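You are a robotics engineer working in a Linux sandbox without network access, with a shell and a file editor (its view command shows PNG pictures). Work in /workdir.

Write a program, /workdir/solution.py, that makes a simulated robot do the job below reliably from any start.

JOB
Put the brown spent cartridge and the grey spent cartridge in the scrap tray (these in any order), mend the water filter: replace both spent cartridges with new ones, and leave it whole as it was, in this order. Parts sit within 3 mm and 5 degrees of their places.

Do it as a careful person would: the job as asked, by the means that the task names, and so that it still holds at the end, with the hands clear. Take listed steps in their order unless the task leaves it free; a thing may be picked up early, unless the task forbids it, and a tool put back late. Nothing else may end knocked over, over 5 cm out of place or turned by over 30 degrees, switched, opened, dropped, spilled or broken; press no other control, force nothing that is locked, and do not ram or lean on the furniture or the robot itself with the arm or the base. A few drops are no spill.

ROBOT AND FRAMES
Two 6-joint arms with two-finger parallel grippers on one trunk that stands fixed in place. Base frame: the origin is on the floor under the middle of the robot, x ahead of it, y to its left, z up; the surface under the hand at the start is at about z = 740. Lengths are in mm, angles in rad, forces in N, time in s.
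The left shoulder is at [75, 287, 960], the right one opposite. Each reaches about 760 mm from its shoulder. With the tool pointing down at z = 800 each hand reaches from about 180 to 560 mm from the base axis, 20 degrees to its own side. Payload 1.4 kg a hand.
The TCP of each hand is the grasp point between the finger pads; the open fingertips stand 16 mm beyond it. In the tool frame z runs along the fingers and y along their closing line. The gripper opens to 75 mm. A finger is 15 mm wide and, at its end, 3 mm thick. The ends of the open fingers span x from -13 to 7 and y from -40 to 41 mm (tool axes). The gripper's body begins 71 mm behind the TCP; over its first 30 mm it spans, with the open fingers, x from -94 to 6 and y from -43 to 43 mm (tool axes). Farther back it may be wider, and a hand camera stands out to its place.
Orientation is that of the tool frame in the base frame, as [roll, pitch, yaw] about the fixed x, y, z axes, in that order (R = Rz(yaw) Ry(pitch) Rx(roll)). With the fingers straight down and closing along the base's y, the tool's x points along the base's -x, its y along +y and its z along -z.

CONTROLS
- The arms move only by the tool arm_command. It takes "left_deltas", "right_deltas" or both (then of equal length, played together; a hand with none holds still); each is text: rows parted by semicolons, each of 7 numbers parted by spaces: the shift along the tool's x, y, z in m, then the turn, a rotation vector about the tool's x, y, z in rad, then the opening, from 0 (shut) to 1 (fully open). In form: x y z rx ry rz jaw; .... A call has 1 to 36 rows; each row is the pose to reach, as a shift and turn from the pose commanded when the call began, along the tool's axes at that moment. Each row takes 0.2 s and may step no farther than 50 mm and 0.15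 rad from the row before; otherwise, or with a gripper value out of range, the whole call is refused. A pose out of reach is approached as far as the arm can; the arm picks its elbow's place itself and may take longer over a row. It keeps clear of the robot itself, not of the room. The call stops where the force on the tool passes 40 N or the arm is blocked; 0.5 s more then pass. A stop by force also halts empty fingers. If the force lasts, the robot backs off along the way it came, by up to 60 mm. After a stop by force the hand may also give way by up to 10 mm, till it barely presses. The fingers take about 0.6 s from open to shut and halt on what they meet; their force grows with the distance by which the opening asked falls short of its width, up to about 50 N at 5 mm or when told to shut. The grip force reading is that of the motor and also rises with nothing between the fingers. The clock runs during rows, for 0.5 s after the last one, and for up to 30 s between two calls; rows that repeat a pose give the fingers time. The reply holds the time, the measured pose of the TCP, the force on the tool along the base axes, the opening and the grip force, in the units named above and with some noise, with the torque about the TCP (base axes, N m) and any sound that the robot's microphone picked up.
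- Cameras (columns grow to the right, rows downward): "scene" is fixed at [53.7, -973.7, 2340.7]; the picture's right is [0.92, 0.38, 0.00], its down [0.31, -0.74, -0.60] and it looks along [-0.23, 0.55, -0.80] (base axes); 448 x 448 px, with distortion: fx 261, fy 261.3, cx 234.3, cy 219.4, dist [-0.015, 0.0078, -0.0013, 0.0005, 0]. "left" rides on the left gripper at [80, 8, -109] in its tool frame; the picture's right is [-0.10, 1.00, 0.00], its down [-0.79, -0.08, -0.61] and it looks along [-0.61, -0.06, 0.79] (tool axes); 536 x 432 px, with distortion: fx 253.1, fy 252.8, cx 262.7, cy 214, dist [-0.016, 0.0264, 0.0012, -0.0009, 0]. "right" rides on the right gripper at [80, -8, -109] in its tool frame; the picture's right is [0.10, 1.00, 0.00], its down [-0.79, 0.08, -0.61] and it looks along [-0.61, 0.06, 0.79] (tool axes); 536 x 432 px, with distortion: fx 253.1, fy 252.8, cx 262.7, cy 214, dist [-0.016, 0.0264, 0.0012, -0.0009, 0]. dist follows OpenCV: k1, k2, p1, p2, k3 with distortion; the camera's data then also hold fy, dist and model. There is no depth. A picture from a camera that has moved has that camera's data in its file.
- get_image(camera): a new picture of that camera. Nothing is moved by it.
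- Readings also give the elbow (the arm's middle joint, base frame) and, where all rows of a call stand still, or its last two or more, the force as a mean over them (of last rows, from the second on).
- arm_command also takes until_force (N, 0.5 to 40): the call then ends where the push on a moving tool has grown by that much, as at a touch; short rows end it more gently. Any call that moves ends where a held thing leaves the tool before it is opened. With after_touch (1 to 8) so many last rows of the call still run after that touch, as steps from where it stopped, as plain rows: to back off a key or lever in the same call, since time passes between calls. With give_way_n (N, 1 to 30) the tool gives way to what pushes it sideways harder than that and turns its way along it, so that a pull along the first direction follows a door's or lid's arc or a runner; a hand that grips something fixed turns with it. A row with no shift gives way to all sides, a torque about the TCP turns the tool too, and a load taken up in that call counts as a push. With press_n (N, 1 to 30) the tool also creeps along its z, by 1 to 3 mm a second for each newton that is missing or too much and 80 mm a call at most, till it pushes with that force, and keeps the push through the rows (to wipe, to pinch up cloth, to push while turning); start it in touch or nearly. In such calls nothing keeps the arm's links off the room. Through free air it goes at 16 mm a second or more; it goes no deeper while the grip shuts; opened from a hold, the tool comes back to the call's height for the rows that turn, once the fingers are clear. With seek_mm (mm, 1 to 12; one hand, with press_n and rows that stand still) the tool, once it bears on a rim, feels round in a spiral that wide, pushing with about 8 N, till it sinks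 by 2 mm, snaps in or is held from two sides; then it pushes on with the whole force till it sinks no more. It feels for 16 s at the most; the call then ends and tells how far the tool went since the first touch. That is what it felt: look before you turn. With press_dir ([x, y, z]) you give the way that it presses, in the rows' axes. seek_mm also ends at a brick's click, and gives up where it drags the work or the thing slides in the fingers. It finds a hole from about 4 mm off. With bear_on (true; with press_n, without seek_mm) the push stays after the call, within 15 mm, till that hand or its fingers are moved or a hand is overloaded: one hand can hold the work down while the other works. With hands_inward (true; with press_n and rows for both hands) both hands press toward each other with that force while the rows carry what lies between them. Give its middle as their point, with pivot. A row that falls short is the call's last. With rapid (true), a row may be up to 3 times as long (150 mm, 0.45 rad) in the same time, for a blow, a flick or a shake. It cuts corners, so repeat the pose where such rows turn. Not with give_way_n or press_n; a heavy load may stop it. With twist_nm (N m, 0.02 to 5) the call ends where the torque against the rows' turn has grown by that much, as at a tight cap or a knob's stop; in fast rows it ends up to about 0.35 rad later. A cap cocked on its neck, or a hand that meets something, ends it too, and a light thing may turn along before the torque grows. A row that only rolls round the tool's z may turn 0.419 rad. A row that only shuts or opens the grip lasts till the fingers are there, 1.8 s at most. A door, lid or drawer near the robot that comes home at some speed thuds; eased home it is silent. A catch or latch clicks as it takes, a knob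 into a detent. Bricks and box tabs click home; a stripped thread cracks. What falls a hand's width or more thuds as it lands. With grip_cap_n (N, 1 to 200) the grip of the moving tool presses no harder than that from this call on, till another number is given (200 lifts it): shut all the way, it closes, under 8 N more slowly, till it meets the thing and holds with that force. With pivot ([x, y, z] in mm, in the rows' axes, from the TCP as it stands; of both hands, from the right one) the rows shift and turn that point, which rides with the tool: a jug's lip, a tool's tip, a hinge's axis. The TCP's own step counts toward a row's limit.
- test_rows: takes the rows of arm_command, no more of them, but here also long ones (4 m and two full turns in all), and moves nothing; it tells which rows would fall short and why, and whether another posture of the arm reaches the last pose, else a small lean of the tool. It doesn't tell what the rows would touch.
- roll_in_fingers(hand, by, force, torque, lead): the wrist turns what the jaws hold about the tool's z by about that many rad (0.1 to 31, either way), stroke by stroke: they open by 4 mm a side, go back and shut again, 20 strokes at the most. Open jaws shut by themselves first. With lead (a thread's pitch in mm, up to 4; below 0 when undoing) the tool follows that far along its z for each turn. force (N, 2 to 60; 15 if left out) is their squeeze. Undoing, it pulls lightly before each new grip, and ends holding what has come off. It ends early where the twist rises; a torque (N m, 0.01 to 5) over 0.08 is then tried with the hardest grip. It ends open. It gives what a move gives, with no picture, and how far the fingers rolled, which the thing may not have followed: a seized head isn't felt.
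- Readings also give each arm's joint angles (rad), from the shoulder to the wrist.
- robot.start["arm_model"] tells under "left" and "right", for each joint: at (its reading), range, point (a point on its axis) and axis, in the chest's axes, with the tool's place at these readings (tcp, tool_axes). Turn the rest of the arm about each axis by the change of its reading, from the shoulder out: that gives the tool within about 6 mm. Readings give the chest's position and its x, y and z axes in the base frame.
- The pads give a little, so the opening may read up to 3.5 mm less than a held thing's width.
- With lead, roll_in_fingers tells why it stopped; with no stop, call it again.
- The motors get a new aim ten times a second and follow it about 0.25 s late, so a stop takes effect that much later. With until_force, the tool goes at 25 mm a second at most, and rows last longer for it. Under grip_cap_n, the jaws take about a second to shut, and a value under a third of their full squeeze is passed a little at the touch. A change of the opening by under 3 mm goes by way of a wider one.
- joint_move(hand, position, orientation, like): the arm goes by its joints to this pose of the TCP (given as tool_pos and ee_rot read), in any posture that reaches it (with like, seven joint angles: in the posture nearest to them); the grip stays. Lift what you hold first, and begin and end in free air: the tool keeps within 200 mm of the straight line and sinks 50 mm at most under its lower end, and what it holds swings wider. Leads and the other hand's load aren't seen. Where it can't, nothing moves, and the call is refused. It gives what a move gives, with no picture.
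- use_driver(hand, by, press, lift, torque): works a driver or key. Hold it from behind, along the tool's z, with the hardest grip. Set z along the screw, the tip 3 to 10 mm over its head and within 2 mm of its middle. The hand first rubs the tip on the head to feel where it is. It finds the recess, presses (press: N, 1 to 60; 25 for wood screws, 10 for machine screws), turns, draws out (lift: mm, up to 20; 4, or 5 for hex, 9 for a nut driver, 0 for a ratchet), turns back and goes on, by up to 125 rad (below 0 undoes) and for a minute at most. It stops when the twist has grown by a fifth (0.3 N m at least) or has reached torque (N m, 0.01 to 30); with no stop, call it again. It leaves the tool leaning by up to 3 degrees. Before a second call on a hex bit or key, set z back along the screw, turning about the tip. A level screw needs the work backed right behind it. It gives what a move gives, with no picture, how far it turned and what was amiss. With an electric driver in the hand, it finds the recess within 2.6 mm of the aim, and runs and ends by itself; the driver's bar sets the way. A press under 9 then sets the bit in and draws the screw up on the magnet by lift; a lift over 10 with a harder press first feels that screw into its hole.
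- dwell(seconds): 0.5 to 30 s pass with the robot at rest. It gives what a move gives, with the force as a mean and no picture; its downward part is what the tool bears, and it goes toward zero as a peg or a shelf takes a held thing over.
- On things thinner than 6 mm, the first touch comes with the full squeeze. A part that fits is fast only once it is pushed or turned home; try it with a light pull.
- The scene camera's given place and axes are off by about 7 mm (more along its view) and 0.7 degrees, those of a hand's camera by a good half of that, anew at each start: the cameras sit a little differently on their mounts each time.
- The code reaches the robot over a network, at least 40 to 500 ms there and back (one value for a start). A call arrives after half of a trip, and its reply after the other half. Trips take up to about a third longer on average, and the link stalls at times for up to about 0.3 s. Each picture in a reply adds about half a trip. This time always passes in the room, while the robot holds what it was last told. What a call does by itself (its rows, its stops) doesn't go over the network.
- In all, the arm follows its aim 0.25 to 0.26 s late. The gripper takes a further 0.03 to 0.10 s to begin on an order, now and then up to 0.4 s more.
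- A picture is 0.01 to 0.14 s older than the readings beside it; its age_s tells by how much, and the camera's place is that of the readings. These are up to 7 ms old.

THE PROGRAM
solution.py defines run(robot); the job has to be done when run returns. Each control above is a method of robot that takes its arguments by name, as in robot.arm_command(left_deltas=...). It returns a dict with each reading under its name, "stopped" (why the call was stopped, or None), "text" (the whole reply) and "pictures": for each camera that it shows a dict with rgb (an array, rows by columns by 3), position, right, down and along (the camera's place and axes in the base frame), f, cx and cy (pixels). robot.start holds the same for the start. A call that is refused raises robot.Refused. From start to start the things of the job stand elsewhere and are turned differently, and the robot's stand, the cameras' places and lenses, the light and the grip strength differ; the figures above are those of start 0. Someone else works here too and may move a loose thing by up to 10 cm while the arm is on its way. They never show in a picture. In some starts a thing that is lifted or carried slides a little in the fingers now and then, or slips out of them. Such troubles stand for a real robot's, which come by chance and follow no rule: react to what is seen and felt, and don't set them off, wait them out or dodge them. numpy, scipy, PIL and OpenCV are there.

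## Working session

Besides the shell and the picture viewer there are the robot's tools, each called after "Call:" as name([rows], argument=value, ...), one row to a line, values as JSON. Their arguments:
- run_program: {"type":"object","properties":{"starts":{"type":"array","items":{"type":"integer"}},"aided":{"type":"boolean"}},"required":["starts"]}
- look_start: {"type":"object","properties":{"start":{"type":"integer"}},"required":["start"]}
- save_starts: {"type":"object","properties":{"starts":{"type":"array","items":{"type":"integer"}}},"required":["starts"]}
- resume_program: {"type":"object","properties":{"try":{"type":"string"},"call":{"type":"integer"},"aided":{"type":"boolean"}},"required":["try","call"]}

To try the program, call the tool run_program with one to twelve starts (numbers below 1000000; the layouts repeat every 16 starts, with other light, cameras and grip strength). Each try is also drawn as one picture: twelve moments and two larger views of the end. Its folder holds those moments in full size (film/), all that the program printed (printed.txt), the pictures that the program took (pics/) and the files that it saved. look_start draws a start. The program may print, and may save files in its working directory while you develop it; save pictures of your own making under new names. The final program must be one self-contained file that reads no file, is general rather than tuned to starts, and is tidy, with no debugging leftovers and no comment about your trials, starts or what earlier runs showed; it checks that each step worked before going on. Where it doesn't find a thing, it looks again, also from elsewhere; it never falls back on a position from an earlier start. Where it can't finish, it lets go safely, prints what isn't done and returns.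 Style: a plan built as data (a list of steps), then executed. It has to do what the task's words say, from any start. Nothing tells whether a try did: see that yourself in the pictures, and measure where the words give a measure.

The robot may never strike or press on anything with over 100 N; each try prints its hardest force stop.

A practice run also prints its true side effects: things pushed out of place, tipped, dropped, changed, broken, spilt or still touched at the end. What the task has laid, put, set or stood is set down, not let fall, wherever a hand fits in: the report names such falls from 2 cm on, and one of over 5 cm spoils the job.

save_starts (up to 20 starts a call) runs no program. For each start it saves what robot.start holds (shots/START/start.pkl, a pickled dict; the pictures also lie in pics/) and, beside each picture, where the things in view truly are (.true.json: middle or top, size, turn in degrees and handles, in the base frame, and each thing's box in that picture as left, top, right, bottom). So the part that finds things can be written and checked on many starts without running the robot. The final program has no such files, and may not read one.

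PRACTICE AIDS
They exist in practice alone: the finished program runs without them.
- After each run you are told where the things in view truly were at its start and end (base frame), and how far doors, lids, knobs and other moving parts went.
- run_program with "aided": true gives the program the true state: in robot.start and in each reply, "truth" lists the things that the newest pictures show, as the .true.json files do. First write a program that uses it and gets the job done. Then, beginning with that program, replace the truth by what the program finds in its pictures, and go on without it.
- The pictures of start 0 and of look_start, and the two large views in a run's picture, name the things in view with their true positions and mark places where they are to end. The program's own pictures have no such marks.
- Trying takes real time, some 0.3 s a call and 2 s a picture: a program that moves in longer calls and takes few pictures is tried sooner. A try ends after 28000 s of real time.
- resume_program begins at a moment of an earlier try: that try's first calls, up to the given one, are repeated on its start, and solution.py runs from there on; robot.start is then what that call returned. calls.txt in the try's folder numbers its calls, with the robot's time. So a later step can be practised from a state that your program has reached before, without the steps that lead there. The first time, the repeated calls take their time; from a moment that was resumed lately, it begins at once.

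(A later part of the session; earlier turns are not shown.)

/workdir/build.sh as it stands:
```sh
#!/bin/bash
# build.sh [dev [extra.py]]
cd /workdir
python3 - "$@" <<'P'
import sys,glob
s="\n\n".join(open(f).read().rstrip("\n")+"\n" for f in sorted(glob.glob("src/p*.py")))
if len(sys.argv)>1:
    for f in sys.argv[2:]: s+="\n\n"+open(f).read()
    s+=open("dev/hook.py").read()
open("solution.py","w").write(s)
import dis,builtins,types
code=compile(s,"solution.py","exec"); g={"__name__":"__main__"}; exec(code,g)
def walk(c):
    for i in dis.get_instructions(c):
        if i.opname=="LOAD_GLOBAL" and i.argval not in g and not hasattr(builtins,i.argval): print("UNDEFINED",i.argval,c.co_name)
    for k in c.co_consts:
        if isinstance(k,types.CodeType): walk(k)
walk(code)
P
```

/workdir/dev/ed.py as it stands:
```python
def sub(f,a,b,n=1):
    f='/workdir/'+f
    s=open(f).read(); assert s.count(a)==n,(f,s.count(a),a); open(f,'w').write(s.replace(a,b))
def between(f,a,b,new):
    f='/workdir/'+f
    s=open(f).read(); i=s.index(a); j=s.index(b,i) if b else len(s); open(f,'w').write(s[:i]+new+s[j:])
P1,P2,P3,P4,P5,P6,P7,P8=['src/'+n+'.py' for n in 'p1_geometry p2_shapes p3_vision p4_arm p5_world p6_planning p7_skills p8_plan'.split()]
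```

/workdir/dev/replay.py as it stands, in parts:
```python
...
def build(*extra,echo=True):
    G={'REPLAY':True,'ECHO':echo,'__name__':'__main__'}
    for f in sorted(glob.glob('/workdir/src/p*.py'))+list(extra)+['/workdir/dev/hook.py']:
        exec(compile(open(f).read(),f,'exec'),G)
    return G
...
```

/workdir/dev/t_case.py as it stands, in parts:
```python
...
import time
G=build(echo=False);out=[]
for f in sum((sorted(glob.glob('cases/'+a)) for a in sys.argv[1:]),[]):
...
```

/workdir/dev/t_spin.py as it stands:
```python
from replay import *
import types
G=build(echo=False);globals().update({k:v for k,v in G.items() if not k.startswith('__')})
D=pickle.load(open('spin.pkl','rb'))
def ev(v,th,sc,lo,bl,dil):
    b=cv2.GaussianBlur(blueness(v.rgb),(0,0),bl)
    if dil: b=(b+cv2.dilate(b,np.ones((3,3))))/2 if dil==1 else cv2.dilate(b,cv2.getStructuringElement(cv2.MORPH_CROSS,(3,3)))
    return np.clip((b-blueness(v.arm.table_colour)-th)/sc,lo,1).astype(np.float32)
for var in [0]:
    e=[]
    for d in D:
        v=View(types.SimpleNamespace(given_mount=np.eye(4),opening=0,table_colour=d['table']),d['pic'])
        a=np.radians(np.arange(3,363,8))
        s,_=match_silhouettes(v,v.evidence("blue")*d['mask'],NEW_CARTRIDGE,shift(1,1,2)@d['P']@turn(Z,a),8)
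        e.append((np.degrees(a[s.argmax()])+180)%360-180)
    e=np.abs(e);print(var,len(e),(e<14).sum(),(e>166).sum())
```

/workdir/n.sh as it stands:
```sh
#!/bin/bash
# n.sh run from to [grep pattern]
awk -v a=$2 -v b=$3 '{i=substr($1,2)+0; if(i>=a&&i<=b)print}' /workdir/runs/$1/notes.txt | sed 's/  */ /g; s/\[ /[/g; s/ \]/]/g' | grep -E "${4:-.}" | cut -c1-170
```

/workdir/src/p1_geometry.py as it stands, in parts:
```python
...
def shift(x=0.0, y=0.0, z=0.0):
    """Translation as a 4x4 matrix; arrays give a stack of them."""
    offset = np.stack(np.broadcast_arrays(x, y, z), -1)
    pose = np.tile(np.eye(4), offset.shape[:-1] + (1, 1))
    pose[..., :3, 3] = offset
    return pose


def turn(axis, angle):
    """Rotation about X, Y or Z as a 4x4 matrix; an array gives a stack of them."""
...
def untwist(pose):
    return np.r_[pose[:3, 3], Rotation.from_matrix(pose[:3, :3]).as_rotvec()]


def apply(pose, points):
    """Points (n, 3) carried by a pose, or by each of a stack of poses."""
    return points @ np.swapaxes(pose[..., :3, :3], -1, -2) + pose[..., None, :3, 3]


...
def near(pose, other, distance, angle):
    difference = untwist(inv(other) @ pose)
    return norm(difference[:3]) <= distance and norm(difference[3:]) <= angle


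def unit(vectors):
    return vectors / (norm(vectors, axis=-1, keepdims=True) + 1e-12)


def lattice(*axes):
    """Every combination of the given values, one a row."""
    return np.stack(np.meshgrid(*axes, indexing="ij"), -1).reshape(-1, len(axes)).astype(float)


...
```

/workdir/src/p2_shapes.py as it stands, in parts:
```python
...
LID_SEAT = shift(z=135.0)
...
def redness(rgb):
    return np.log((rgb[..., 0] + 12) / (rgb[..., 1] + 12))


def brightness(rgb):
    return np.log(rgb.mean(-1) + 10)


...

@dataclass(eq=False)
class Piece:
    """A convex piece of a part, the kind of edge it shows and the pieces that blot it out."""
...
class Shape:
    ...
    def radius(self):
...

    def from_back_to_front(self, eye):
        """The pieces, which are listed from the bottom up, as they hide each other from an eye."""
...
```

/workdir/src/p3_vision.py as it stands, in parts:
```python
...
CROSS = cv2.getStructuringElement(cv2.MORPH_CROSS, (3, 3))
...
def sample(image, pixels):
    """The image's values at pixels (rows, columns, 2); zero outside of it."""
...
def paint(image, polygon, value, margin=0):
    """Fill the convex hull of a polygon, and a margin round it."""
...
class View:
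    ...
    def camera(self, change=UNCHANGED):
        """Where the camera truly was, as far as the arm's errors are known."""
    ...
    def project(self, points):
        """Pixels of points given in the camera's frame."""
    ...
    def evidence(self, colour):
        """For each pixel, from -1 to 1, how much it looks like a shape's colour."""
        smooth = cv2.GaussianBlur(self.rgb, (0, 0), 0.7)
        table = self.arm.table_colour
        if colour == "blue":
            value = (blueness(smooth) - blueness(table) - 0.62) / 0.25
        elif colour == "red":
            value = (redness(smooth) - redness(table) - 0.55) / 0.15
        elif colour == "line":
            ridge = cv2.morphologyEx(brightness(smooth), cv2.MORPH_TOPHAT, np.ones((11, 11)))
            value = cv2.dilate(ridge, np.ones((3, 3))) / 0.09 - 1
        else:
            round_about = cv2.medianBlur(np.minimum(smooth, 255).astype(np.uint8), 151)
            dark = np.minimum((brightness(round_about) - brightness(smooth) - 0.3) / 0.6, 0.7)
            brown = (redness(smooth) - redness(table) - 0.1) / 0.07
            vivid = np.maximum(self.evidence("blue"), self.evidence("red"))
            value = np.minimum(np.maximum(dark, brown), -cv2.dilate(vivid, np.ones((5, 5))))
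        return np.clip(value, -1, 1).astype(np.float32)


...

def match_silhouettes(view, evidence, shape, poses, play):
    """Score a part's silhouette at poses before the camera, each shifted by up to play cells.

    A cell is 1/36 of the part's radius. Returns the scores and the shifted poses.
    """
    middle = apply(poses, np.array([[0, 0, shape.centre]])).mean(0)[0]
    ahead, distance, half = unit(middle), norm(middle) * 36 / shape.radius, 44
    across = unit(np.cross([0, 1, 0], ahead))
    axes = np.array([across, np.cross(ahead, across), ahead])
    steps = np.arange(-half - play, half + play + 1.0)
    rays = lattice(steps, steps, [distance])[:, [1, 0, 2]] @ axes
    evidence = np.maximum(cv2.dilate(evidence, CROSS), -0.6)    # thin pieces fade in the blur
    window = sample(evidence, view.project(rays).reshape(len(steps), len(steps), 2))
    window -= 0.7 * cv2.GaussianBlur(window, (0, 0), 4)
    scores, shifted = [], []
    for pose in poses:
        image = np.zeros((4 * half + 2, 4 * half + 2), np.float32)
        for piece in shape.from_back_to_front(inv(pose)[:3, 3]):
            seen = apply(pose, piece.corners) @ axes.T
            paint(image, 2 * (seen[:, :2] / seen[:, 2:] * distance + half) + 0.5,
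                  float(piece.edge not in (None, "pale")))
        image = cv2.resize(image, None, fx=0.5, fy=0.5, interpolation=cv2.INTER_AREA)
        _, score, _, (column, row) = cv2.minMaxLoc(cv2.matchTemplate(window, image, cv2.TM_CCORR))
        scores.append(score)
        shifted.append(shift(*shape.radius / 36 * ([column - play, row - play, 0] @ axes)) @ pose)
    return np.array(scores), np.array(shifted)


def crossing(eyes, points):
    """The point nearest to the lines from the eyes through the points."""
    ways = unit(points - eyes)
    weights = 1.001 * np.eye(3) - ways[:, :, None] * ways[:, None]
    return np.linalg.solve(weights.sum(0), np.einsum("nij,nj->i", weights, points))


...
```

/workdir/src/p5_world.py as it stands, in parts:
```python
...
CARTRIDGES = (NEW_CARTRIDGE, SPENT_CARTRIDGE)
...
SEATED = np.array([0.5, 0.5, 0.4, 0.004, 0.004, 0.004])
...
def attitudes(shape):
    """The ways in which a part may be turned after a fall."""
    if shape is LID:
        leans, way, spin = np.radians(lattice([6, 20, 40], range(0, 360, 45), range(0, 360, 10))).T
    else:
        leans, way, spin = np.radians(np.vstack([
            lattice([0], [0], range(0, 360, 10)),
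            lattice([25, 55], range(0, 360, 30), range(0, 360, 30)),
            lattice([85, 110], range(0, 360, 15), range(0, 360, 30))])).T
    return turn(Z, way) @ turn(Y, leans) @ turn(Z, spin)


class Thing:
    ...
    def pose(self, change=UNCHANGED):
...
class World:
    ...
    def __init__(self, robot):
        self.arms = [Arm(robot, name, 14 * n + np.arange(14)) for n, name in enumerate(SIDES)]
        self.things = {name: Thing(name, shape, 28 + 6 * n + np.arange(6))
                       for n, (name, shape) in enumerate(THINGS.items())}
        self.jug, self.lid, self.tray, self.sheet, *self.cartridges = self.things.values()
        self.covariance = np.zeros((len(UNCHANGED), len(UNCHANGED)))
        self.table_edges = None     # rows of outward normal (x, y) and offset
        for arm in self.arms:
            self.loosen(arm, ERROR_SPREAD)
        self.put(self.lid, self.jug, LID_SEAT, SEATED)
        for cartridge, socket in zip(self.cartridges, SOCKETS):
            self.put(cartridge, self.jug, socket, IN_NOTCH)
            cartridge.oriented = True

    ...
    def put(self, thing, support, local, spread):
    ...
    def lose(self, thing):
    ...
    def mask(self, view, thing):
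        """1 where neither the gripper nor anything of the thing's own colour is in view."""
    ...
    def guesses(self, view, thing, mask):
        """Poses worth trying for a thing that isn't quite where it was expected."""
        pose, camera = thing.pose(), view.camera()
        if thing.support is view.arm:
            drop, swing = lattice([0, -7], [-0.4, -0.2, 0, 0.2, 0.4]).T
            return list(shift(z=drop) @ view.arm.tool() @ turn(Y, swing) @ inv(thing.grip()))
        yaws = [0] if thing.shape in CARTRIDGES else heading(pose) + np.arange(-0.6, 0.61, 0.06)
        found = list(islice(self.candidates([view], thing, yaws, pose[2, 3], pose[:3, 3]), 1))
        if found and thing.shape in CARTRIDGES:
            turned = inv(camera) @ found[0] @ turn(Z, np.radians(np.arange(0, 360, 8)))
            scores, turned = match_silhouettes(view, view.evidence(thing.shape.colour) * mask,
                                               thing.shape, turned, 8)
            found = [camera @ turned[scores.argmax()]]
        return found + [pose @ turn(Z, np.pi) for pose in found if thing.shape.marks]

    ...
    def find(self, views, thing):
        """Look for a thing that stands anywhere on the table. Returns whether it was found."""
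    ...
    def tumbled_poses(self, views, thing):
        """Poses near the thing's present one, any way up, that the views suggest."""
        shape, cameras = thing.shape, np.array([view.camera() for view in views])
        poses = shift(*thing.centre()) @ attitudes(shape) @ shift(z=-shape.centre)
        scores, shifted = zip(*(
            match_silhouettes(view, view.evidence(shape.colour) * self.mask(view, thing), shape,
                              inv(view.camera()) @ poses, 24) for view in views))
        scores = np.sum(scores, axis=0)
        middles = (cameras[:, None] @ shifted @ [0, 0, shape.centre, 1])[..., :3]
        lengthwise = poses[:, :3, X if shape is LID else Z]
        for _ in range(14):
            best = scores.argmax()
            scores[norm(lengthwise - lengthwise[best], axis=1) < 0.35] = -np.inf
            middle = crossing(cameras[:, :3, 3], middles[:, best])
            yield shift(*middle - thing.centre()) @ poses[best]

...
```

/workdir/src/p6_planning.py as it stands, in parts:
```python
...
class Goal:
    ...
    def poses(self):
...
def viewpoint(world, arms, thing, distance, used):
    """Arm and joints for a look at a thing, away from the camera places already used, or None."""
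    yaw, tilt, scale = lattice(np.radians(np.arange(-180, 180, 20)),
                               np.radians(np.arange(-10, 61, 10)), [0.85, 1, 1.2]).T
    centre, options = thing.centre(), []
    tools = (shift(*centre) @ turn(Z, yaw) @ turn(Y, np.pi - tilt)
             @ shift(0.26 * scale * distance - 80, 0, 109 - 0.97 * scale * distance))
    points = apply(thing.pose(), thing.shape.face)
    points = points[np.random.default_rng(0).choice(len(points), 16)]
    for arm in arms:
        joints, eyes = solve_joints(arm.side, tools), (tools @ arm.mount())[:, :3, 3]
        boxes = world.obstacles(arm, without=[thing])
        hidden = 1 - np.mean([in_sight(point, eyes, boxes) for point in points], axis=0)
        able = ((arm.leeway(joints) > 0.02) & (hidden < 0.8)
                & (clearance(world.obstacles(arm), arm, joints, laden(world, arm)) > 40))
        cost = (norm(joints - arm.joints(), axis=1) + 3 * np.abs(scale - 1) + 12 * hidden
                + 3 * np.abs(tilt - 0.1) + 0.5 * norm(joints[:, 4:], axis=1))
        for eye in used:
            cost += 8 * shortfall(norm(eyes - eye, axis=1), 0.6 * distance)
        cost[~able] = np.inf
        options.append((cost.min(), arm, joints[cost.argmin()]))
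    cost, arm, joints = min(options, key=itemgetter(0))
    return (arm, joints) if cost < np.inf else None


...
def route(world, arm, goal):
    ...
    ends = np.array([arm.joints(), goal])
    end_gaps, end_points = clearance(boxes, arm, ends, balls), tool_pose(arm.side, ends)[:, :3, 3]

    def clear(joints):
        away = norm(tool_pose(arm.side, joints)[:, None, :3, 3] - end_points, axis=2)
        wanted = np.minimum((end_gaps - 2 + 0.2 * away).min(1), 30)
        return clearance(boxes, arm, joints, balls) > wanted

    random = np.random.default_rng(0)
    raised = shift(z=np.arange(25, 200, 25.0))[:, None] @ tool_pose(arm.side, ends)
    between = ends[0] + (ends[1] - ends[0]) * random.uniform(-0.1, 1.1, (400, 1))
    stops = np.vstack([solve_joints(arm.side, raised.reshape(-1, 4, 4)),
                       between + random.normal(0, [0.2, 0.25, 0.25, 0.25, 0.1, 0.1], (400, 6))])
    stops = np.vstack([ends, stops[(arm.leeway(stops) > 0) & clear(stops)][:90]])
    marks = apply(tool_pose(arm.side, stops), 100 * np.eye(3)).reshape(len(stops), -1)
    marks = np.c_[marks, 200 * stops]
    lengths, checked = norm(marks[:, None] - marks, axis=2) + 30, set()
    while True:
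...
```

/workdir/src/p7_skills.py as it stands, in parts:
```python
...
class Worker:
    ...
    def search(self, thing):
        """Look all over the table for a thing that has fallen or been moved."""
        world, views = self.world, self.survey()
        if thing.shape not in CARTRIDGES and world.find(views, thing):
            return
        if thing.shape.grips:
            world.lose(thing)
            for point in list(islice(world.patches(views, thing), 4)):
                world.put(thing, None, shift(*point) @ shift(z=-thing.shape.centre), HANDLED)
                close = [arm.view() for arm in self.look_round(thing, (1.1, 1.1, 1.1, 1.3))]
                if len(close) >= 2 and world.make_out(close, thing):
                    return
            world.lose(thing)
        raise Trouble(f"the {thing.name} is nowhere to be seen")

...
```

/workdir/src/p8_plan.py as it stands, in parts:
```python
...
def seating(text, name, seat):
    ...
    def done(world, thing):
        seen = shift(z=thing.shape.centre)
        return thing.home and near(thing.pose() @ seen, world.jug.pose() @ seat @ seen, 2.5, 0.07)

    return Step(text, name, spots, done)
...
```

Call:
run_program(starts=[17,18,21,22], aided=true)

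```text
start 17: the program ran to its end; ended at 1018 s after 556 calls; force stops 0; side effects: none; picture: runs/034_start17/film.png
truly, at the start (base frame, mm): spent cartridge middle [451.0, 85.0, 828.0], turned -131.0 degrees; scrap tray top [718.0, 46.0, 744.0], turned -135.0 degrees; spent cartridge middle [393.0, 17.0, 828.0], turned -131.0 degrees; filter jug middle [416.0, 40.0, 811.0], turned -131.0 degrees; new cartridge middle [482.0, -89.0, 783.0], turned -77.0 degrees; new cartridge middle [446.0, -238.0, 783.0], turned 112.0 degrees; jug lid middle [432.0, 59.0, 894.0], turned -131.0 degrees
truly, at the end (base frame, mm): spent cartridge middle [654.0, 59.0, 787.0], turned -136.0 degrees; spent cartridge middle [701.0, 8.0, 787.0], turned -101.0 degrees; filter jug middle [413.0, 32.0, 811.0], turned -131.0 degrees; new cartridge middle [389.0, 9.0, 828.0], turned -131.0 degrees; new cartridge middle [448.0, 76.0, 828.0], turned -131.0 degrees; jug lid middle [429.0, 50.0, 894.0], turned -132.0 degrees
practice drop
practice drop
practice drop
practice drop

start 18: the program ran to its end; ended at 966 s after 509 calls; force stops 0; side effects: none; picture: runs/034_start18/film.png
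truly, at the start (base frame, mm): scrap tray top [308.0, 293.0, 744.0], turned -45.0 degrees; spent cartridge middle [454.0, 0.0, 828.0], turned -37.0 degrees; filter jug middle [429.0, 22.0, 811.0], turned -37.0 degrees; new cartridge middle [476.0, 187.0, 783.0], turned 168.0 degrees; new cartridge middle [633.0, -109.0, 783.0], turned 23.0 degrees; jug lid middle [409.0, 37.0, 894.0], turned -37.0 degrees; scrap tray middle [308.0, 293.0, 755.0], turned -45.0 degrees
truly, at the end (base frame, mm): spent cartridge middle [366.0, 307.0, 787.0], turned -105.0 degrees; spent cartridge middle [296.0, 237.0, 787.0], turned -135.0 degrees; filter jug middle [429.0, 22.0, 811.0], turned -37.0 degrees; jug lid middle [409.0, 37.0, 894.0], turned -37.0 degrees; scrap tray middle [308.0, 293.0, 755.0], turned -45.0 degrees
practice drop
the rear spent is nowhere to be seen
the rear spent is nowhere to be seen
stopped in row 13 (left hand): the held thing left the tool; the commanded pose is now the measured one
practice drop
practice drop

start 21: the program ran to its end; ended at 464 s after 216 calls; force stops 0; side effects: none; picture: runs/034_start21/film.png
truly, at the start (base frame, mm): spent cartridge middle [414.0, -17.0, 828.0], turned -49.0 degrees; scrap tray top [378.0, 223.0, 744.0], turned -45.0 degrees; spent cartridge middle [473.0, -84.0, 828.0], turned -49.0 degrees; filter jug middle [453.0, -57.0, 811.0], turned -49.0 degrees; new cartridge middle [512.0, 116.0, 783.0], turned 103.0 degrees; new cartridge middle [673.0, -160.0, 783.0], turned -29.0 degrees; jug lid middle [437.0, -39.0, 894.0], turned -49.0 degrees; scrap tray middle [378.0, 223.0, 755.0], turned -45.0 degrees; leaflet middle [657.0, 284.0, 873.0], turned -52.0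 degrees
truly, at the end (base frame, mm): spent cartridge middle [433.0, 247.0, 787.0], turned -105.0 degrees; scrap tray top [377.0, 223.0, 744.0], turned -45.0 degrees; spent cartridge middle [333.0, 220.0, 770.0], turned 99.0 degrees; filter jug middle [453.0, -57.0, 811.0], turned -49.0 degrees; new cartridge middle [512.0, 116.0, 783.0], turned 103.0 degrees; new cartridge middle [673.0, -160.0, 783.0], turned -29.0 degrees; jug lid middle [311.0, 455.0, 758.0], turned 46.0 degrees; scrap tray middle [377.0, 223.0, 755.0], turned -45.0 degrees
practice drop
the rear spent is nowhere to be seen
the rear spent is nowhere to be seen
RuntimeError: repeats

start 22: the program ran to its end; ended at 1158 s after 513 calls; force stops 0; side effects: none; picture: runs/034_start22/film.png
truly, at the start (base frame, mm): spent cartridge middle [489.0, -160.0, 828.0], turned -40.0 degrees; scrap tray top [378.0, 223.0, 744.0], turned -45.0 degrees; filter jug middle [534.0, -194.0, 811.0], turned -40.0 degrees; new cartridge middle [579.0, -35.0, 783.0], turned 130.0 degrees; new cartridge middle [473.0, 53.0, 783.0], turned 51.0 degrees; jug lid middle [515.0, -178.0, 894.0], turned -40.0 degrees; scrap tray middle [378.0, 223.0, 755.0], turned -45.0 degrees
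truly, at the end (base frame, mm): spent cartridge middle [403.0, 188.0, 787.0], turned 35.0 degrees; scrap tray top [376.0, 222.0, 744.0], turned -45.0 degrees; spent cartridge middle [345.0, 233.0, 770.0], turned -124.0 degrees; filter jug middle [534.0, -194.0, 811.0], turned -40.0 degrees; new cartridge middle [558.0, -218.0, 828.0], turned -40.0 degrees; new cartridge middle [489.0, -160.0, 828.0], turned -40.0 degrees; jug lid middle [382.0, -33.0, 826.0], turned -46.0 degrees; scrap tray middle [376.0, 222.0, 755.0], turned -45.0 degrees
practice drop
practice drop
practice drop
practice drop
RuntimeError: repeats
```

```bash
cd /workdir; for s in 17 18 21 22; do echo == $s; ./n.sh 034_start$s 70 999 "DROP|MAKEOUT [TF]|TROUBLE|PICK|PLACE|HEARD" | grep -v "searched\|practice" | sed 's/ cartridge//; s/MAKEOUT /M/; s/ t=.*//; s/ STOPPED None//' | cut -c1-64 | tr '\n' ';'; echo; done; cd dev; (python3 snap.py 034_start17 034_start21 & python3 snap.py 034_start18 034_start22; wait); ls cases | wc -l
```

```text
== 17
[70] PICK right rear spent w12 tilt 60 head -0;[81] PLACE right rear spent tray [35. 18. 4.] lean 0;[82] DROP [442.8 13.5 1000.4];[118] MTrue;[120] PICK left rear spent w52 tilt 105 head 110;[135] PLACE left rear spent None [250. -100. 764.] lean 85;[147] PICK right rear spent w32 tilt 60 head -90;[160] PLACE right rear spent tray [35. 18. 4.] lean 0;[173] PICK right first new w12 tilt 0 head -0;[183] PLACE right first new None [250. -125. 740.] lean 0;[184] DROP [332.7 -148.3 875.8];[220] MTrue;[223] PICK right first new w52 tilt 75 head 11;[232] PLACE right first new None [450. -200. 764.] lean 85;[239] PICK left first new w52 tilt 45 head 11;[252] PLACE left first new None [600. 225. 740.] lean 0;[259] PICK left first new w32 tilt 30 head -90;[269] PLACE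 left first new jug [-32.5 0. 45.] lean 0;[291] PICK right second new w12 tilt 20 head -0;[301] PLACE right second new jug [57.5 0. 45.] lean 0;[302] DROP [494.9 -66.2 927.7];[303] HEARD thud;[337] MTrue;[339] PICK right second new w12 tilt 30 head -0;[349] PLACE right second new jug [57.5 0. 45.] lean 0;[368] PICK right lid w18 tilt 40 head -0;[377] PLACE right lid jug [0. 0. 135.] lean 0;[378] DROP [389.5 -227.9 899.3];[379] HEARD thud;[406] PICK right lid w18 tilt 30 head -0;[416] PLACE right lid jug [0. 0. 135.] lean 0;[428] HEARD snap;[433] PICK right lid w18 tilt 30 head -0;[443] HEARD pop;[444] PLACE right lid jug [0. 0. 135.] lean 0;[462] HEARD snap;[467] PICK right lid w18 tilt 30 head -0;[476] HEARD pop;[477] PLACE right lid jug [0. 0. 135.] lean 0;[489] HEARD snap;[494] PICK right lid w18 tilt 30 head -0;[505] HEARD pop;[506] PLACE right lid jug [0. 0. 135.] lean 0;[519] HEARD snap;[524] PICK right lid w18 tilt 30 head -0;[535] HEARD pop;[536] PLACE right lid jug [0. 0. 135.] lean 0;[550] HEARD snap;
== 18
[79] PLACE left rear spent tray [-35. 52. 4.] lean 0;[80] DROP [419.4 62.3 999.1];[115] MFalse;[123] MFalse;[132] MFalse;[142] MFalse;[142] TROUBLE the rear spent is nowhere to be seen;[173] MFalse;[182] MFalse;[191] MFalse;[200] MFalse;[200] TROUBLE the rear spent is nowhere to be seen;[231] MTrue;[233] PICK right rear spent w12 tilt 40 head -0;[244] PLACE right rear spent tray [-35. 52. 4.] lean 0;[254] PICK left first new w34 tilt 20 head -107;[266] PLACE left first new jug [-32.5 0. 45.] lean 0;[267] HEARD thud STOPPED stopped in row 13 (left hand): the held;[267] TROUBLE stopped in row 13 (left hand): the held thing left;[299] MTrue;[301] PICK left first new w20 tilt 20 head -163;[311] PLACE left first new jug [-32.5 0. 45.] lean 0;[330] PICK right second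 new w12 tilt 40 head 180;[341] PLACE right second new None [425. -150. 740.] lean 0;[342] DROP [438.3 -144.7 875.6];[378] MTrue;[380] PICK left second new w12 tilt 30 head 180;[390] PLACE left second new jug [57.5 0. 45.] lean 0;[408] PICK right lid w49 tilt 20 head -90;[423] PLACE right lid jug [0. 0. 135.] lean 0;[424] DROP [514. -140.5 951.4];[453] PICK right lid w49 tilt 20 head -90;[464] PLACE right lid jug [0. 0. 135.] lean 0;[476] HEARD snap;[481] PICK left lid w18 tilt 10 head 180;[491] HEARD pop;[492] PLACE left lid jug [0. 0. 135.] lean 0;[502] HEARD snap;
== 21
[73] PICK right rear spent w32 tilt 30 head -90;[83] PLACE right rear spent tray [-35. 52. 4.] lean 0;[84] DROP [369.6 117.8 974.1];[85] HEARD thud;[119] MFalse;[127] MFalse;[127] TROUBLE the rear spent is nowhere to be seen;[157] MFalse;[167] MFalse;[176] MFalse;[176] TROUBLE the rear spent is nowhere to be seen;[206] MFalse;[215] MFalse;[215] TROUBLE the rear spent is nowhere to be seen;
== 22
[77] PLACE right rear spent tray [35. 52. 4.] lean 0;[78] DROP [346.3 124.1 970.6];[79] HEARD thud;[112] MFalse;[121] MFalse;[130] MTrue;[135] PICK right first new w12 tilt 20 head 180;[147] PLACE right first new jug [-32.5 0. 45.] lean 0;[148] DROP [466.3 -36.4 983.5];[149] HEARD thud;[183] MTrue;[185] PICK left first new w52 tilt 90 head -148;[198] PLACE left first new None [250. 475. 764.] lean 85;[206] PICK left first new w52 tilt 45 head -85;[214] PLACE left first new None [225. 375. 764.] lean 85;[223] PICK left first new w52 tilt 45 head -86;[231] PLACE left first new None [500. 100. 740.] lean 0;[239] PICK left first new w12 tilt 50 head 180;[250] PLACE left first new jug [-32.5 0. 45.] lean 0;[270] PICK left second new w12 tilt 40 head -0;[280] PLACE left second new None [450. 75. 740.] lean 0;[281] DROP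 [485.3 39.8 885.2];[315] MTrue;[317] PICK left second new w52 tilt 105 head -55;[327] PLACE left second new None [525. 125. 764.] lean 85;[341] PICK right second new w52 tilt 45 head -55;[357] PLACE right second new None [500. 25. 740.] lean 0;[366] PICK right second new w12 tilt 30 head 180;[378] PLACE right second new jug [57.5 0. 45.] lean 0;[395] PICK right lid w18 tilt 10 head 180;[405] PLACE right lid jug [0. 0. 135.] lean 0;[406] DROP [387.1 -58.8 965.];[512] MTrue;
59
```

```bash
cd /workdir && ./n.sh 034_start17 416 433 "lid|jug|stroke" | cut -c1-135; ./n.sh 034_start17 462 467 "lid|jug" | cut -c1-135;  ./n.sh 034_start18 466 481 "lid|jug" | cut -c1-135; ./n.sh 034_start22 406 999 "TROUBLE|MAKEOUT|Error" | tail -12
```

```text
[416] see r 215/222 d154 x0 o1 lid [370.2 -228.3 803.2] 147.9 lean 1.3 | err [3.2 -0.3 0.2] -0.1 tilt 1
[416] PLACE right lid jug [0. 0. 135.] lean 0
[418] see r NO jug [420.1 39.7 811.7] -130.6 lean 0.4 | err [4.1 -0.3 0.7] 0.4 tilt 0
[418] see r 219/233 d153 x0 o1 lid [434.8 54. 936.7] -131.2 lean 0.9 | err [4.8 -3. 2.7] -0.2 tilt 1
[418] LOCATE jug
[420] see l 134/240 d410 x2 o1 jug [420. 39.3 811.7] -130.7 lean 0.4 | err [4. -0.7 0.7] 0.3 tilt 0
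[420] see l 122/167 d342 x2 o1 lid [435.1 53.9 935.7] -131.2 lean 1.1 | err [5.1 -4.1 1.7] -0.2 tilt 1
[421] glide r [433.8 57.4 927.4] miss [-2.6 -2.4 -7.1] [-1.4 0.8 0.2] F [1.9 2.4 -0.8] w 17.6
[422] glide r [433.8 57.4 927.4] miss [-0.9 -1.2 -4.3] [-0.4 0.5 -0.2] F [2.6 1.9 -0.5] w 17.6
[423] glide r [433.8 57.4 927.4] miss [-0.1 -0.3 -1.4] [0. 0. -0.2] F [1.2 1.9 -0.8] w 17.6
[424] stroke [-4.3 -6.4 8.9] [-4.6 2.6 0.1] F [1.1 1.2 2.5] 
[425] stroke [-4.2 -1.7 8.6] [-4.4 2.8 -0.2] F [-2.4 4.2 3.3] 
[426] stroke [-3.8 5.3 5.] [-0.1 2.7 -0.1] F [-0.7 1.5 3.7] 
[427] stroke [3.3 1.2 3.] [-0.3 1.9 -0.1] F [5.9 5.2 4.3] 
[428] stroke [4.7 1.6 -1.6] [-0.3 -0.7 -0.6] F [2.9 2.2 5.8] 
[429] stroke [3.6 0.5 -2.2] [-0.4 -0.6 -0.4] F [-2.4 -3.1 13.4] 
[430] glide r [431.2 50.9 904.7] miss [2.3 1.3 4.5] [0.9 -0.6 -0.3] F [0.9 1.4 -1.3] w 17.6
[432] glide r [433.7 52.8 956.4] miss [0.5 -0.6 -1.9] [-0.2 0.1 0.1] F [-0.1 -0.1 -1.] w 47.4
[433] see r 209/228 d184 x0 o1 lid [438.4 55.1 894.9] -130.8 lean 2.2 | err [6.4 -2.9 0.9] 0.2 tilt 0
[433] PICK right lid w18 tilt 30 head -0 t=793.5
[464] glide r [429.8 48. 905.] miss [2.2 1. 4.2] [0.8 -0.4 -0.4] F [-3.6 -2.7 -2.9] w 17.4
[466] glide r [432.5 48.1 956.4] miss [-0.7 -0. -2.7] [-0.1 0.2 -0.1] F [-1.2 -1. -2.4] w 47.4
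[467] see r 200/224 d185 x0 o1 lid [436.9 52.1 894.6] -131.4 lean 1.9 | err [5.9 -1.9 0.6] -0.4 tilt 0
[467] PICK right lid w18 tilt 30 head -0 t=863.4
[466] see r 163/249 d307 x2 o1 jug [428.5 25.2 810.8] -36.8 lean 0.4 | err [0.5 2.2 -0.2] 0.2 tilt 0
[466] see r 283/308 d160 x0 o1 lid [408.6 36.1 930.7] -36.6 lean 1.4 | err [0.6 1.1 2.7] -0.6 tilt 1
[467] glide r [408.9 35.5 927.3] miss [0.5 -1. -3.] [-0.5 -0.2 0.3] F [-2.9 -2.7 -2.] w 49.3
[468] glide r [408.9 35.5 927.3] miss [0.7 -0.9 -1.9] [-0.7 0.1 -0.] F [5.8 7.1 0.3] w 49.3
[469] glide r [408.9 35.5 927.3] miss [-0.2 -0.1 -3.4] [-0.5 0.5 0.1] F [1.3 3. -0.6] w 49.3
[470] glide r [408.9 35.5 927.3] miss [-0.2 -0.5 -3.6] [-0.2 0.6 -0.1] F [2.4 2.7 0.1] w 49.3
[471] glide r [408.9 35.5 927.3] miss [-0.5 -1. -3.5] [0.1 0.2 -0.1] F [3.3 2.4 -1.] w 49.3
[478] glide r [411.4 33.5 906.6] miss [1.3 1.1 3.8] [0.7 -0.7 -0.1] F [2.5 3. 2.5] w 49.3
[480] glide r [412.3 34.8 957.4] miss [1.6 -1.3 0.2] [0.3 -0.3 -0.] F [-1.5 -0.9 -0.5] w 75.1
[481] see r 325/357 d194 x0 o1 lid [410.2 38. 896.2] -36.9 lean 0.8 | err [1.2 1. 2.2] 0.1 tilt 0
[481] PICK left lid w18 tilt 10 head 180 t=908.7
[409] TROUBLE practice drop
[433] TROUBLE the lid had to be searched for
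[467] TROUBLE the lid had to be searched for
[512] MAKEOUT at [385. -25. 775.] 4
[512] MAKEOUT True
[512] TROUBLE the lid had to be searched for
```

```bash
cd /workdir && ./n.sh 034_start22 433 445 "lid" | cut -c1-135 | head -24; cd dev; python3 t_case.py 'patches_034*' 2>&1 | cut -c9- &  cd /workdir/dev; python3 t_case.py 'make_out_034_start18*' 'make_out_034_start21*' 'make_out_034_start22_512*' | cut -c10-; wait
```

```text
[433] see r NO lid [380. -65. 758.5] -50.0 lean 0.0 | err [-2. -32. -67.5] -4.0 tilt 43
[433] see l NO lid [380. -65. 758.5] -50.0 lean 0.0 | err [-2. -32. -67.5] -4.0 tilt 43
[433] see r NO lid [380. -65. 758.5] -50.0 lean 0.0 | err [-2. -32. -67.5] -4.0 tilt 43
[433] see l NO lid [380. -65. 758.5] -50.0 lean 0.0 | err [-2. -32. -67.5] -4.0 tilt 43
[433] see r NO lid [380. -65. 758.5] -50.0 lean 0.0 | err [-2. -32. -67.5] -4.0 tilt 43
[433] see l 63/103 d576 x3 o1 lid [371.7 -73.8 758.4] -54.6 lean 0.0 | err [-10.3 -40.8 -67.6] -8.6 tilt 43
[433] see r NO lid [420. -20. 758.5] 170.0 lean 0.0 | err [38. 13. -67.5] -144.0 tilt 43
[433] RELOCATED lid [384.2 -61.7 758.5] -45.7 lean 0.0 | err [2.2 -28.7 -67.5] 0.3 tilt 43
[433] see l 103/162 d513 x1 o1 lid [385. -62.7 758.6] -45.7 lean 0.0 | err [3. -29.7 -67.4] 0.3 tilt 43
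[433] see r NO lid [385. -62.7 758.6] -45.7 lean 0.0 | err [3. -29.7 -67.4] 0.3 tilt 43
[433] see l NO lid [385. -62.7 758.6] -45.7 lean 0.0 | err [3. -29.7 -67.4] 0.3 tilt 43
[433] see r NO lid [385. -62.7 758.6] -45.7 lean 0.0 | err [3. -29.7 -67.4] 0.3 tilt 43
[433] RELOCATED lid [372.3 -74.9 758.6] -54.5 lean 0.0 | err [-9.7 -41.9 -67.4] -8.5 tilt 43
[433] see l 62/103 d576 x3 o1 lid [371.7 -73.8 758.5] -54.6 lean 0.0 | err [-10.3 -40.8 -67.5] -8.6 tilt 43
[433] find lid True
[433] TROUBLE the lid had to be searched for
[433] LOCATE lid
[435] see r NO lid [371.7 -73.8 758.5] -54.6 lean 0.0 | err [-10.3 -40.8 -67.5] -8.6 tilt 43
[437] see r NO lid [371.7 -73.8 758.5] -54.6 lean 0.0 | err [-10.3 -40.8 -67.5] -8.6 tilt 43
[439] see r NO lid [371.7 -73.8 758.5] -54.6 lean 0.0 | err [-10.3 -40.8 -67.5] -8.6 tilt 43
[441] see r NO lid [371.6 -73.8 758.5] -54.6 lean 0.0 | err [-10.4 -40.8 -67.5] -8.6 tilt 43
[444] see l NO lid [371.7 -73.8 758.5] -54.6 lean 0.0 | err [-10.3 -40.8 -67.5] -8.6 tilt 43
034_start17_109 rear spent  [396.  -3. 869.] [27, 188] 2s
034_start17_211 first new c [ 262. -152.  768.] [29, 70] 2s
034_start17_329 second new  [517. -73. 783.] [30, 43, 99] 2s
034_start18_106 rear spent  [366.  54. 868.] [27, 140, 309, 146] 2s
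034_start18_164 rear spent  [366.  54. 868.] [27, 144, 151, 312] 3s
034_start18_222 rear spent  [366.  54. 868.] [22, 144, 311, 151] 3s
034_start18_290 first new c [426. 160. 783.] [15, 80, 71] 2s
034_start18_369 second new  [ 430. -151.  783.] [14, 61] 2s
034_start21_111 rear spent  [333. 220. 770.] [504, 378] 3s
034_start21_149 rear spent  [333. 220. 770.] [381, 29, 500] 3s
034_start21_197 rear spent  [333. 220. 770.] [493, 381] 3s
034_start22_104 rear spent  [346. 233. 770.] [525, 320, 85, 556] 2s
034_start22_174 first new c [545.  48. 770.] [17] 2s
034_start22_306 second new  [519. 161. 766.] [28] 2s
034_start22_503 lid [382. -33. 826.] [51, 39, 53, 91, 97] 2s
034_start18_115 rear spent  off 28 False [18, 17, 14, 14, 0] (37, -57.0) False 8s
034_start18_173 rear spent  off 28 False [21, 18, 11, 0, 0] (37, -57.0) False 8s
034_start18_231 rear spent  off 23 True [193, 99, 81, 54, 38] (37, -57.0) (array([-2.2,  0.4,  2.2]), 36, -57, np.True_) 8s
034_start18_299 first new c off 15 True [229, 228, 209, 161, 142] (0, -139.0) (array([-2.6,  2.9,  0.1]), 2, -139, np.True_) 8s
034_start18_378 second new  off 14 True [231, 231, 134, 115, 97] (0, -48.0) (array([-1.8,  2.3, -0.1]), 0, -48, np.True_) 8s
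034_start21_167 rear spent  off 29 False [0, 0, 0, 0, 0] (85, 99.0) False 7s
034_start22_512 lid off 52 True [766, 760, 760, 410, 410] (43, -46.0) (array([-20.9,  -9.1,   0.9]), 42, -47, True) 8s
```

View /workdir/dev/m.png

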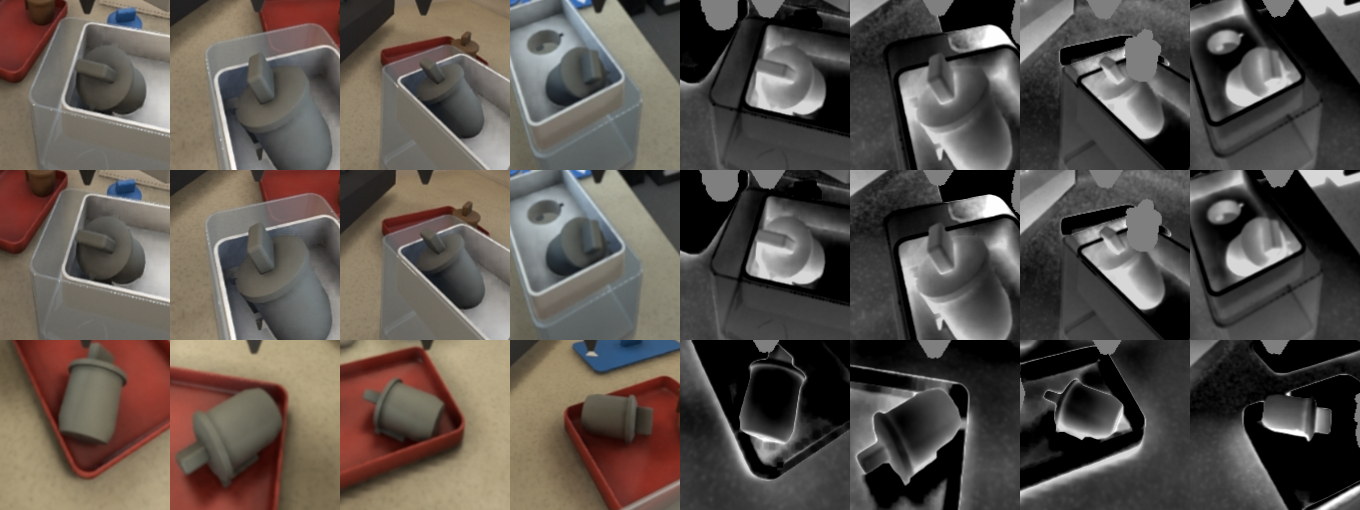

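```bash
cd /workdir/dev && python3 - <<'E'
from ed import *
between(P3,'            round_about = ','        return np.clip(value','''            round_about = cv2.medianBlur(np.minimum(smooth, 255).astype(np.uint8), 151)
            dark = np.minimum((brightness(round_about) - brightness(smooth) - 0.2) / 0.4, 0.6)
            brown, red = (redness(smooth) - redness(table) - 0.1) / 0.07, self.evidence("red")
            amid_red = cv2.morphologyEx(red, cv2.MORPH_CLOSE, np.ones((91, 91)))
            vivid = np.maximum(self.evidence("blue"), (brown - 5) / 2).astype(np.float32)
            value = np.minimum(np.max([dark, brown, amid_red], axis=0), -cv2.dilate(vivid, CROSS))
''')
sub(P5,'lattice([25, 55], range(0, 360, 30), range(0, 360, 30)),','lattice([20, 40, 60], range(0, 360, 24), range(0, 360, 30)),')
sub(P5,'lattice([6, 20, 40], range(0, 360, 45), range(0, 360, 10))','lattice([5, 25, 45, 65], range(0, 360, 30),\n                                              range(0, 360, 10))')
sub(P5,'''        self.put(self.lid, self.jug, LID_SEAT, SEATED)
''','''        self.put(self.lid, self.jug, LID_SEAT, SEATED)
        self.lid.home = True
''')
sub(P5,'''        self.table_edges = None ''','''        self.random = np.random.default_rng(0)
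        self.table_edges = None ''')
sub(P6,'points = points[np.random.default_rng(0).choice(len(points), 16)]','points = points[world.random.choice(len(points), 16)]')
sub(P6,'''    tools = (shift(*centre) @ turn(Z, yaw) @''','''    yaw, tilt = yaw + world.random.uniform(0, 0.35), tilt + world.random.uniform(-0.08, 0.08)
    tools = (shift(*centre) @ turn(Z, yaw) @''')
sub(P6,'    random = np.random.default_rng(0)\n','    random = world.random\n')
between(P7,'        if thing.shape not in CARTRIDGES and world.find','            world.lose(thing)\n            for point','''        if not thing.shape.grips or thing is world.lid and thing.home:
            if world.find(views, thing):
                return
        else:
''')
sub(P8,'''        seen = shift(z=thing.shape.centre)
        return thing.home and near(thing.pose() @ seen, world.jug.pose() @ seat @ seen, 2.5, 0.07)
''','''        middle = shift(z=thing.shape.centre)
        offset = untwist(inv(world.jug.pose() @ seat @ middle) @ thing.pose() @ middle)
        return thing.home and (np.abs(offset) < SEAT_TOLERANCE).all()
''')
sub(P8,'''@dataclass
class Step''','''# A seat holds a part that is level and all the way down; sideways, the jug may have been nudged.
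SEAT_TOLERANCE = np.array([9, 9, 4, 0.08, 0.08, 0.1])


@dataclass
class Step''')
E
python3 t_case.py 'patches_*' 'make_out_033*' 2>&1 | cut -c9-120 > /tmp/a.txt &  cd /workdir/dev; python3 t_case.py 'make_out_034*' | cut -c10-120; wait; cat /tmp/a.txt
```

```text
034_start17_118 rear spent  off 28 True [194, 124, 122, 115, 106] (56, 170.0) (array([ 3.6, -2.7,  1.8]), 57, 1
034_start17_220 first new c off 29 True [177, 172, 171, 165, 111] (85, 160.0) (array([2.5, 0.4, 3.9]), 87, 150,
034_start17_337 second new  off 30 True [252, 246, 214, 134, 112] (0, -95.0) (array([ 3.8, -1.4, -1.2]), 1, -95
034_start18_115 rear spent  off 28 False [65, 44, 35, 25, 21] (37, -57.0) False 9s
034_start18_173 rear spent  off 28 False [46, 34, 30, 25, 20] (37, -57.0) False 9s
034_start18_231 rear spent  off 23 False [53, 38, 32, 31, 31] (37, -57.0) False 9s
034_start18_299 first new c off 15 True [229, 228, 209, 161, 125] (0, -139.0) (array([-2.6,  2.9,  0.1]), 2, -1
034_start18_378 second new  off 14 True [231, 231, 134, 115, 97] (0, -48.0) (array([-1.8,  2.3, -0.1]), 0, -48,
034_start21_167 rear spent  off 29 True [280, 277, 141, 140, 135] (85, 99.0) (array([ 5.8, -8. ,  1.1]), 85, 96
034_start22_183 first new c off 18 True [156, 145, 115, 53, 40] (85, -44.0) (array([-20.6,  -7.8,  -0. ]), 86, 
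034_start22_315 second new  off 28 True [159, 154, 132, 97, 81] (85, 172.0) (array([-17.9, -10.6,   0.8]), 85, 
034_start22_512 lid off 52 True [762, 760, 756, 410, 410] (43, -46.0) (array([-20.9,  -9.1,   0.9]), 42, -47, T
033_start17_147 front spent [471.  99. 884.] [14, 74, 254, 341] 2s
033_start17_89 front spent [471.  99. 884.] [14, 74, 66, 240, 395] 2s
033_start18_133 front spent [397.  47. 869.] [19, 56, 283, 119, 121] 3s
033_start18_85 front spent [397.  47. 869.] [15, 283, 61, 69, 116] 3s
033_start21_88 front spent [517. 227. 766.] [19, 429, 334, 56, 72] 2s
034_start17_109 rear spent  [396.  -3. 869.] [24, 188, 173] 2s
034_start17_211 first new c [ 262. -152.  768.] [29, 70] 2s
034_start17_329 second new  [517. -73. 783.] [30, 43, 99] 2s
034_start18_106 rear spent  [366.  54. 868.] [22, 309, 147, 140, 324] 3s
034_start18_164 rear spent  [366.  54. 868.] [22, 151, 144, 309, 283] 3s
034_start18_222 rear spent  [366.  54. 868.] [18, 144, 151, 309, 526] 3s
034_start18_290 first new c [426. 160. 783.] [15, 80, 71] 2s
034_start18_369 second new  [ 430. -151.  783.] [14, 61] 2s
034_start21_111 rear spent  [333. 220. 770.] [20, 504, 378, 68, 487] 3s
034_start21_149 rear spent  [333. 220. 770.] [24, 71, 382, 500, 405] 3s
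034_start21_197 rear spent  [333. 220. 770.] [11, 378, 493, 62, 197] 3s
034_start22_104 rear spent  [346. 233. 770.] [35, 51, 525, 82, 320] 3s
034_start22_174 first new c [545.  48. 770.] [17] 2s
034_start22_306 second new  [519. 161. 766.] [28] 2s
034_start22_503 lid [382. -33. 826.] [51, 39, 53, 91, 97] 2s
_033_start17_107 front spent off 15 True [256, 252, 172, 170, 141] (0, -136.0) (array([2.5, 0.1, 1.2]), 0, -136,
_033_start17_116 front spent off 78 False [0, 0, 0, 0, 0] (0, -136.0) False 10s
_033_start17_156 front spent off 12 True [263, 260, 176, 133, 130] (0, -136.0) (array([ 3. , -1.5,  1.4]), 1, -1
_033_start17_164 front spent off 78 False [0, 0, 0, 0, 0] (0, -136.0) False 10s
_033_start18_141 front spent off 21 True [291, 290, 172, 145, 129] (85, -163.0) (array([-1.4,  1.3,  2.5]), 85, 
_033_start18_94 front spent off 26 True [293, 293, 154, 115, 114] (85, -163.0) (array([-2.4,  0.2,  2.9]), 85, -
_033_start21_97 front spent off 20 True [251, 248, 146, 120, 113] (85, 143.0) (array([  3.9, -10.3,  -2.1]), 85,
```

```bash
cd /workdir/dev && python3 - <<'E'
from ed import *
between(P3,'def match_silhouettes(','def crossing(','''def edge_field(image, faint):
    """For each pixel, cosine and sine of twice its edge's direction; smaller if it is faint."""
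    doubled = ((np.gradient(image, axis=1) + 1j * np.gradient(image, axis=0)) ** 2).sum(-1)
    doubled /= np.abs(doubled) + faint ** 2
    return np.dstack([doubled.real, doubled.imag])


def match_silhouettes(view, mask, shape, poses, play):
    """Score a part's colour and edges at poses before the camera, each shifted by up to play cells.

    A cell is 1/36 of the part's radius. Returns the scores and the shifted poses.
    """
    middle = apply(poses, np.array([[0, 0, shape.centre]])).mean(0)[0]
    ahead, distance, half = unit(middle), norm(middle) * 36 / shape.radius, 44
    across = unit(np.cross([0, 1, 0], ahead))
    axes = np.array([across, np.cross(ahead, across), ahead])
    steps = np.arange(-half - play, half + play + 1.0)
    rays = lattice(steps, steps, [distance])[:, [1, 0, 2]] @ axes
    pixels = view.project(rays).reshape(len(steps), len(steps), 2)
    colour = cv2.dilate(view.evidence(shape.colour), CROSS)     # thin pieces fade in the blur
    colour = sample(np.maximum(colour, -0.6) * mask, pixels)
    edges = edge_field(sample(np.log(view.rgb + 20), pixels), FAINT) * sample(mask, pixels)[..., None]
    window = np.dstack([colour - 0.7 * cv2.GaussianBlur(colour, (0, 0), 4),
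                        EW * cv2.GaussianBlur(edges, (0, 0), EB)])
    scores, shifted = [], []
    for pose in poses:
        image = np.zeros((4 * half + 2, 4 * half + 2, 2), np.float32)
        for layer, piece in enumerate(shape.from_back_to_front(inv(pose)[:3, 3]), 1):
            seen = apply(pose, piece.corners) @ axes.T
            paint(image, 2 * (seen[:, :2] / seen[:, 2:] * distance + half) + 0.5,
                  (float(piece.edge not in (None, "pale")), layer))
        image = cv2.resize(image, None, fx=0.5, fy=0.5, interpolation=cv2.INTER_AREA)
        image = np.dstack([image[..., 0], edge_field(image[..., 1:], 0.3)])
        _, score, _, (column, row) = cv2.minMaxLoc(cv2.matchTemplate(window, image, cv2.TM_CCORR))
        scores.append(score)
        shifted.append(shift(*shape.radius / 36 * ([column - play, row - play, 0] @ axes)) @ pose)
    return np.array(scores), np.array(shifted)


''')
s=open('t_spin.py').read()
s=s.replace('v.evidence("blue")*d[\'mask\']',"d['mask']").replace('for var in [0]:\n','for var in [(.08,0,1),(.08,2,1),(.08,5,1),(.04,2,1),(.08,2,.6)]:\n    G.update(FAINT=var[0],EW=var[1],EB=var[2])\n')
open('t_spin.py','w').write(s)
sub(P5,'''            scores, turned = match_silhouettes(view, view.evidence(thing.shape.colour) * mask,
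                                               thing.shape, turned, 8)''','''            scores, turned = match_silhouettes(view, mask, thing.shape, turned, 8)''')
sub(P5,'''        scores, shifted = zip(*(
            match_silhouettes(view, view.evidence(shape.colour) * self.mask(view, thing), shape,
                              inv(view.camera()) @ poses, 24) for view in views))''','''        scores, shifted = zip(*(
            match_silhouettes(view, self.mask(view, thing), shape, inv(view.camera()) @ poses, 24)
            for view in views))''')
sub('dev/t_case.py',"G=build(echo=False);","G=build(echo=False);G.update(eval(os.environ.get('P','{}')));")
E
python3 t_spin.py > /tmp/a.txt & P='dict(FAINT=.08,EW=3,EB=1)' python3 t_case.py 'make_out_034*' | cut -c10-120; wait; cat /tmp/a.txt
```

```text
034_start17_118 rear spent  off 28 True [168, 131, 129, 124, 123] (56, 170.0) (array([ 3.4, -2.9,  2.2]), 57, 1
034_start17_220 first new c off 29 True [181, 180, 174, 168, 65] (85, 160.0) (array([2.6, 0.3, 3. ]), 86, 152, 
034_start17_337 second new  off 30 True [254, 254, 214, 134, 114] (0, -95.0) (array([ 3.8, -1.4, -1.2]), 1, -95
034_start18_115 rear spent  off 28 True [192, 147, 124, 119, 107] (37, -57.0) (array([-1.8,  0.8,  1.8]), 36, -
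034_start18_173 rear spent  off 28 True [184, 142, 121, 111, 102] (37, -57.0) (array([-1.9,  0.5,  1.7]), 36, -
034_start18_231 rear spent  off 23 True [201, 199, 137, 124, 108] (37, -57.0) (array([-2.1,  0.6,  2.3]), 36, -
034_start18_299 first new c off 15 True [229, 223, 208, 158, 123] (0, -139.0) (array([-2.6,  3. ,  0.1]), 2, -1
034_start18_378 second new  off 14 True [231, 231, 134, 115, 97] (0, -48.0) (array([-1.8,  2.3, -0.1]), 0, -48,
034_start21_167 rear spent  off 29 True [281, 281, 141, 136, 131] (85, 99.0) (array([ 5.8, -8. ,  1.1]), 85, 96
034_start22_183 first new c off 18 True [154, 153, 115, 40, 38] (85, -44.0) (array([-20.6,  -7.8,  -0. ]), 86, 
034_start22_315 second new  off 28 True [160, 158, 133, 79, 79] (85, 172.0) (array([-17.9, -10.6,   0.8]), 85, 
034_start22_512 lid off 52 True [762, 760, 756, 412, 410] (43, -46.0) (array([-20.9,  -9.1,   0.9]), 42, -47, T
(0.08, 0, 1) 114 101 6
(0.08, 2, 1) 114 111 1
(0.08, 5, 1) 114 108 3
(0.04, 2, 1) 114 107 3
(0.08, 2, 0.6) 114 108 1
```

```bash
cd /workdir/dev && python3 - <<'E'
from ed import *
sub(P3,'''    edges = edge_field(sample(np.log(view.rgb + 20), pixels), FAINT) * sample(mask, pixels)[..., None]
''','''    edges = edge_field(sample(np.log(view.rgb + 20), pixels), 0.08)
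    edges *= sample(mask, pixels)[..., None]
''')
sub(P3,'EW * cv2.GaussianBlur(edges, (0, 0), EB)','2.5 * cv2.GaussianBlur(edges, (0, 0), 1)')
E
cd .. && sed -i 's/^SEED, LID_EARLY = .*/SEED, LID_EARLY = 1, True/' dev/x_drop.py && ./build.sh dev dev/x_drop.py
```

```text
(no output)
```

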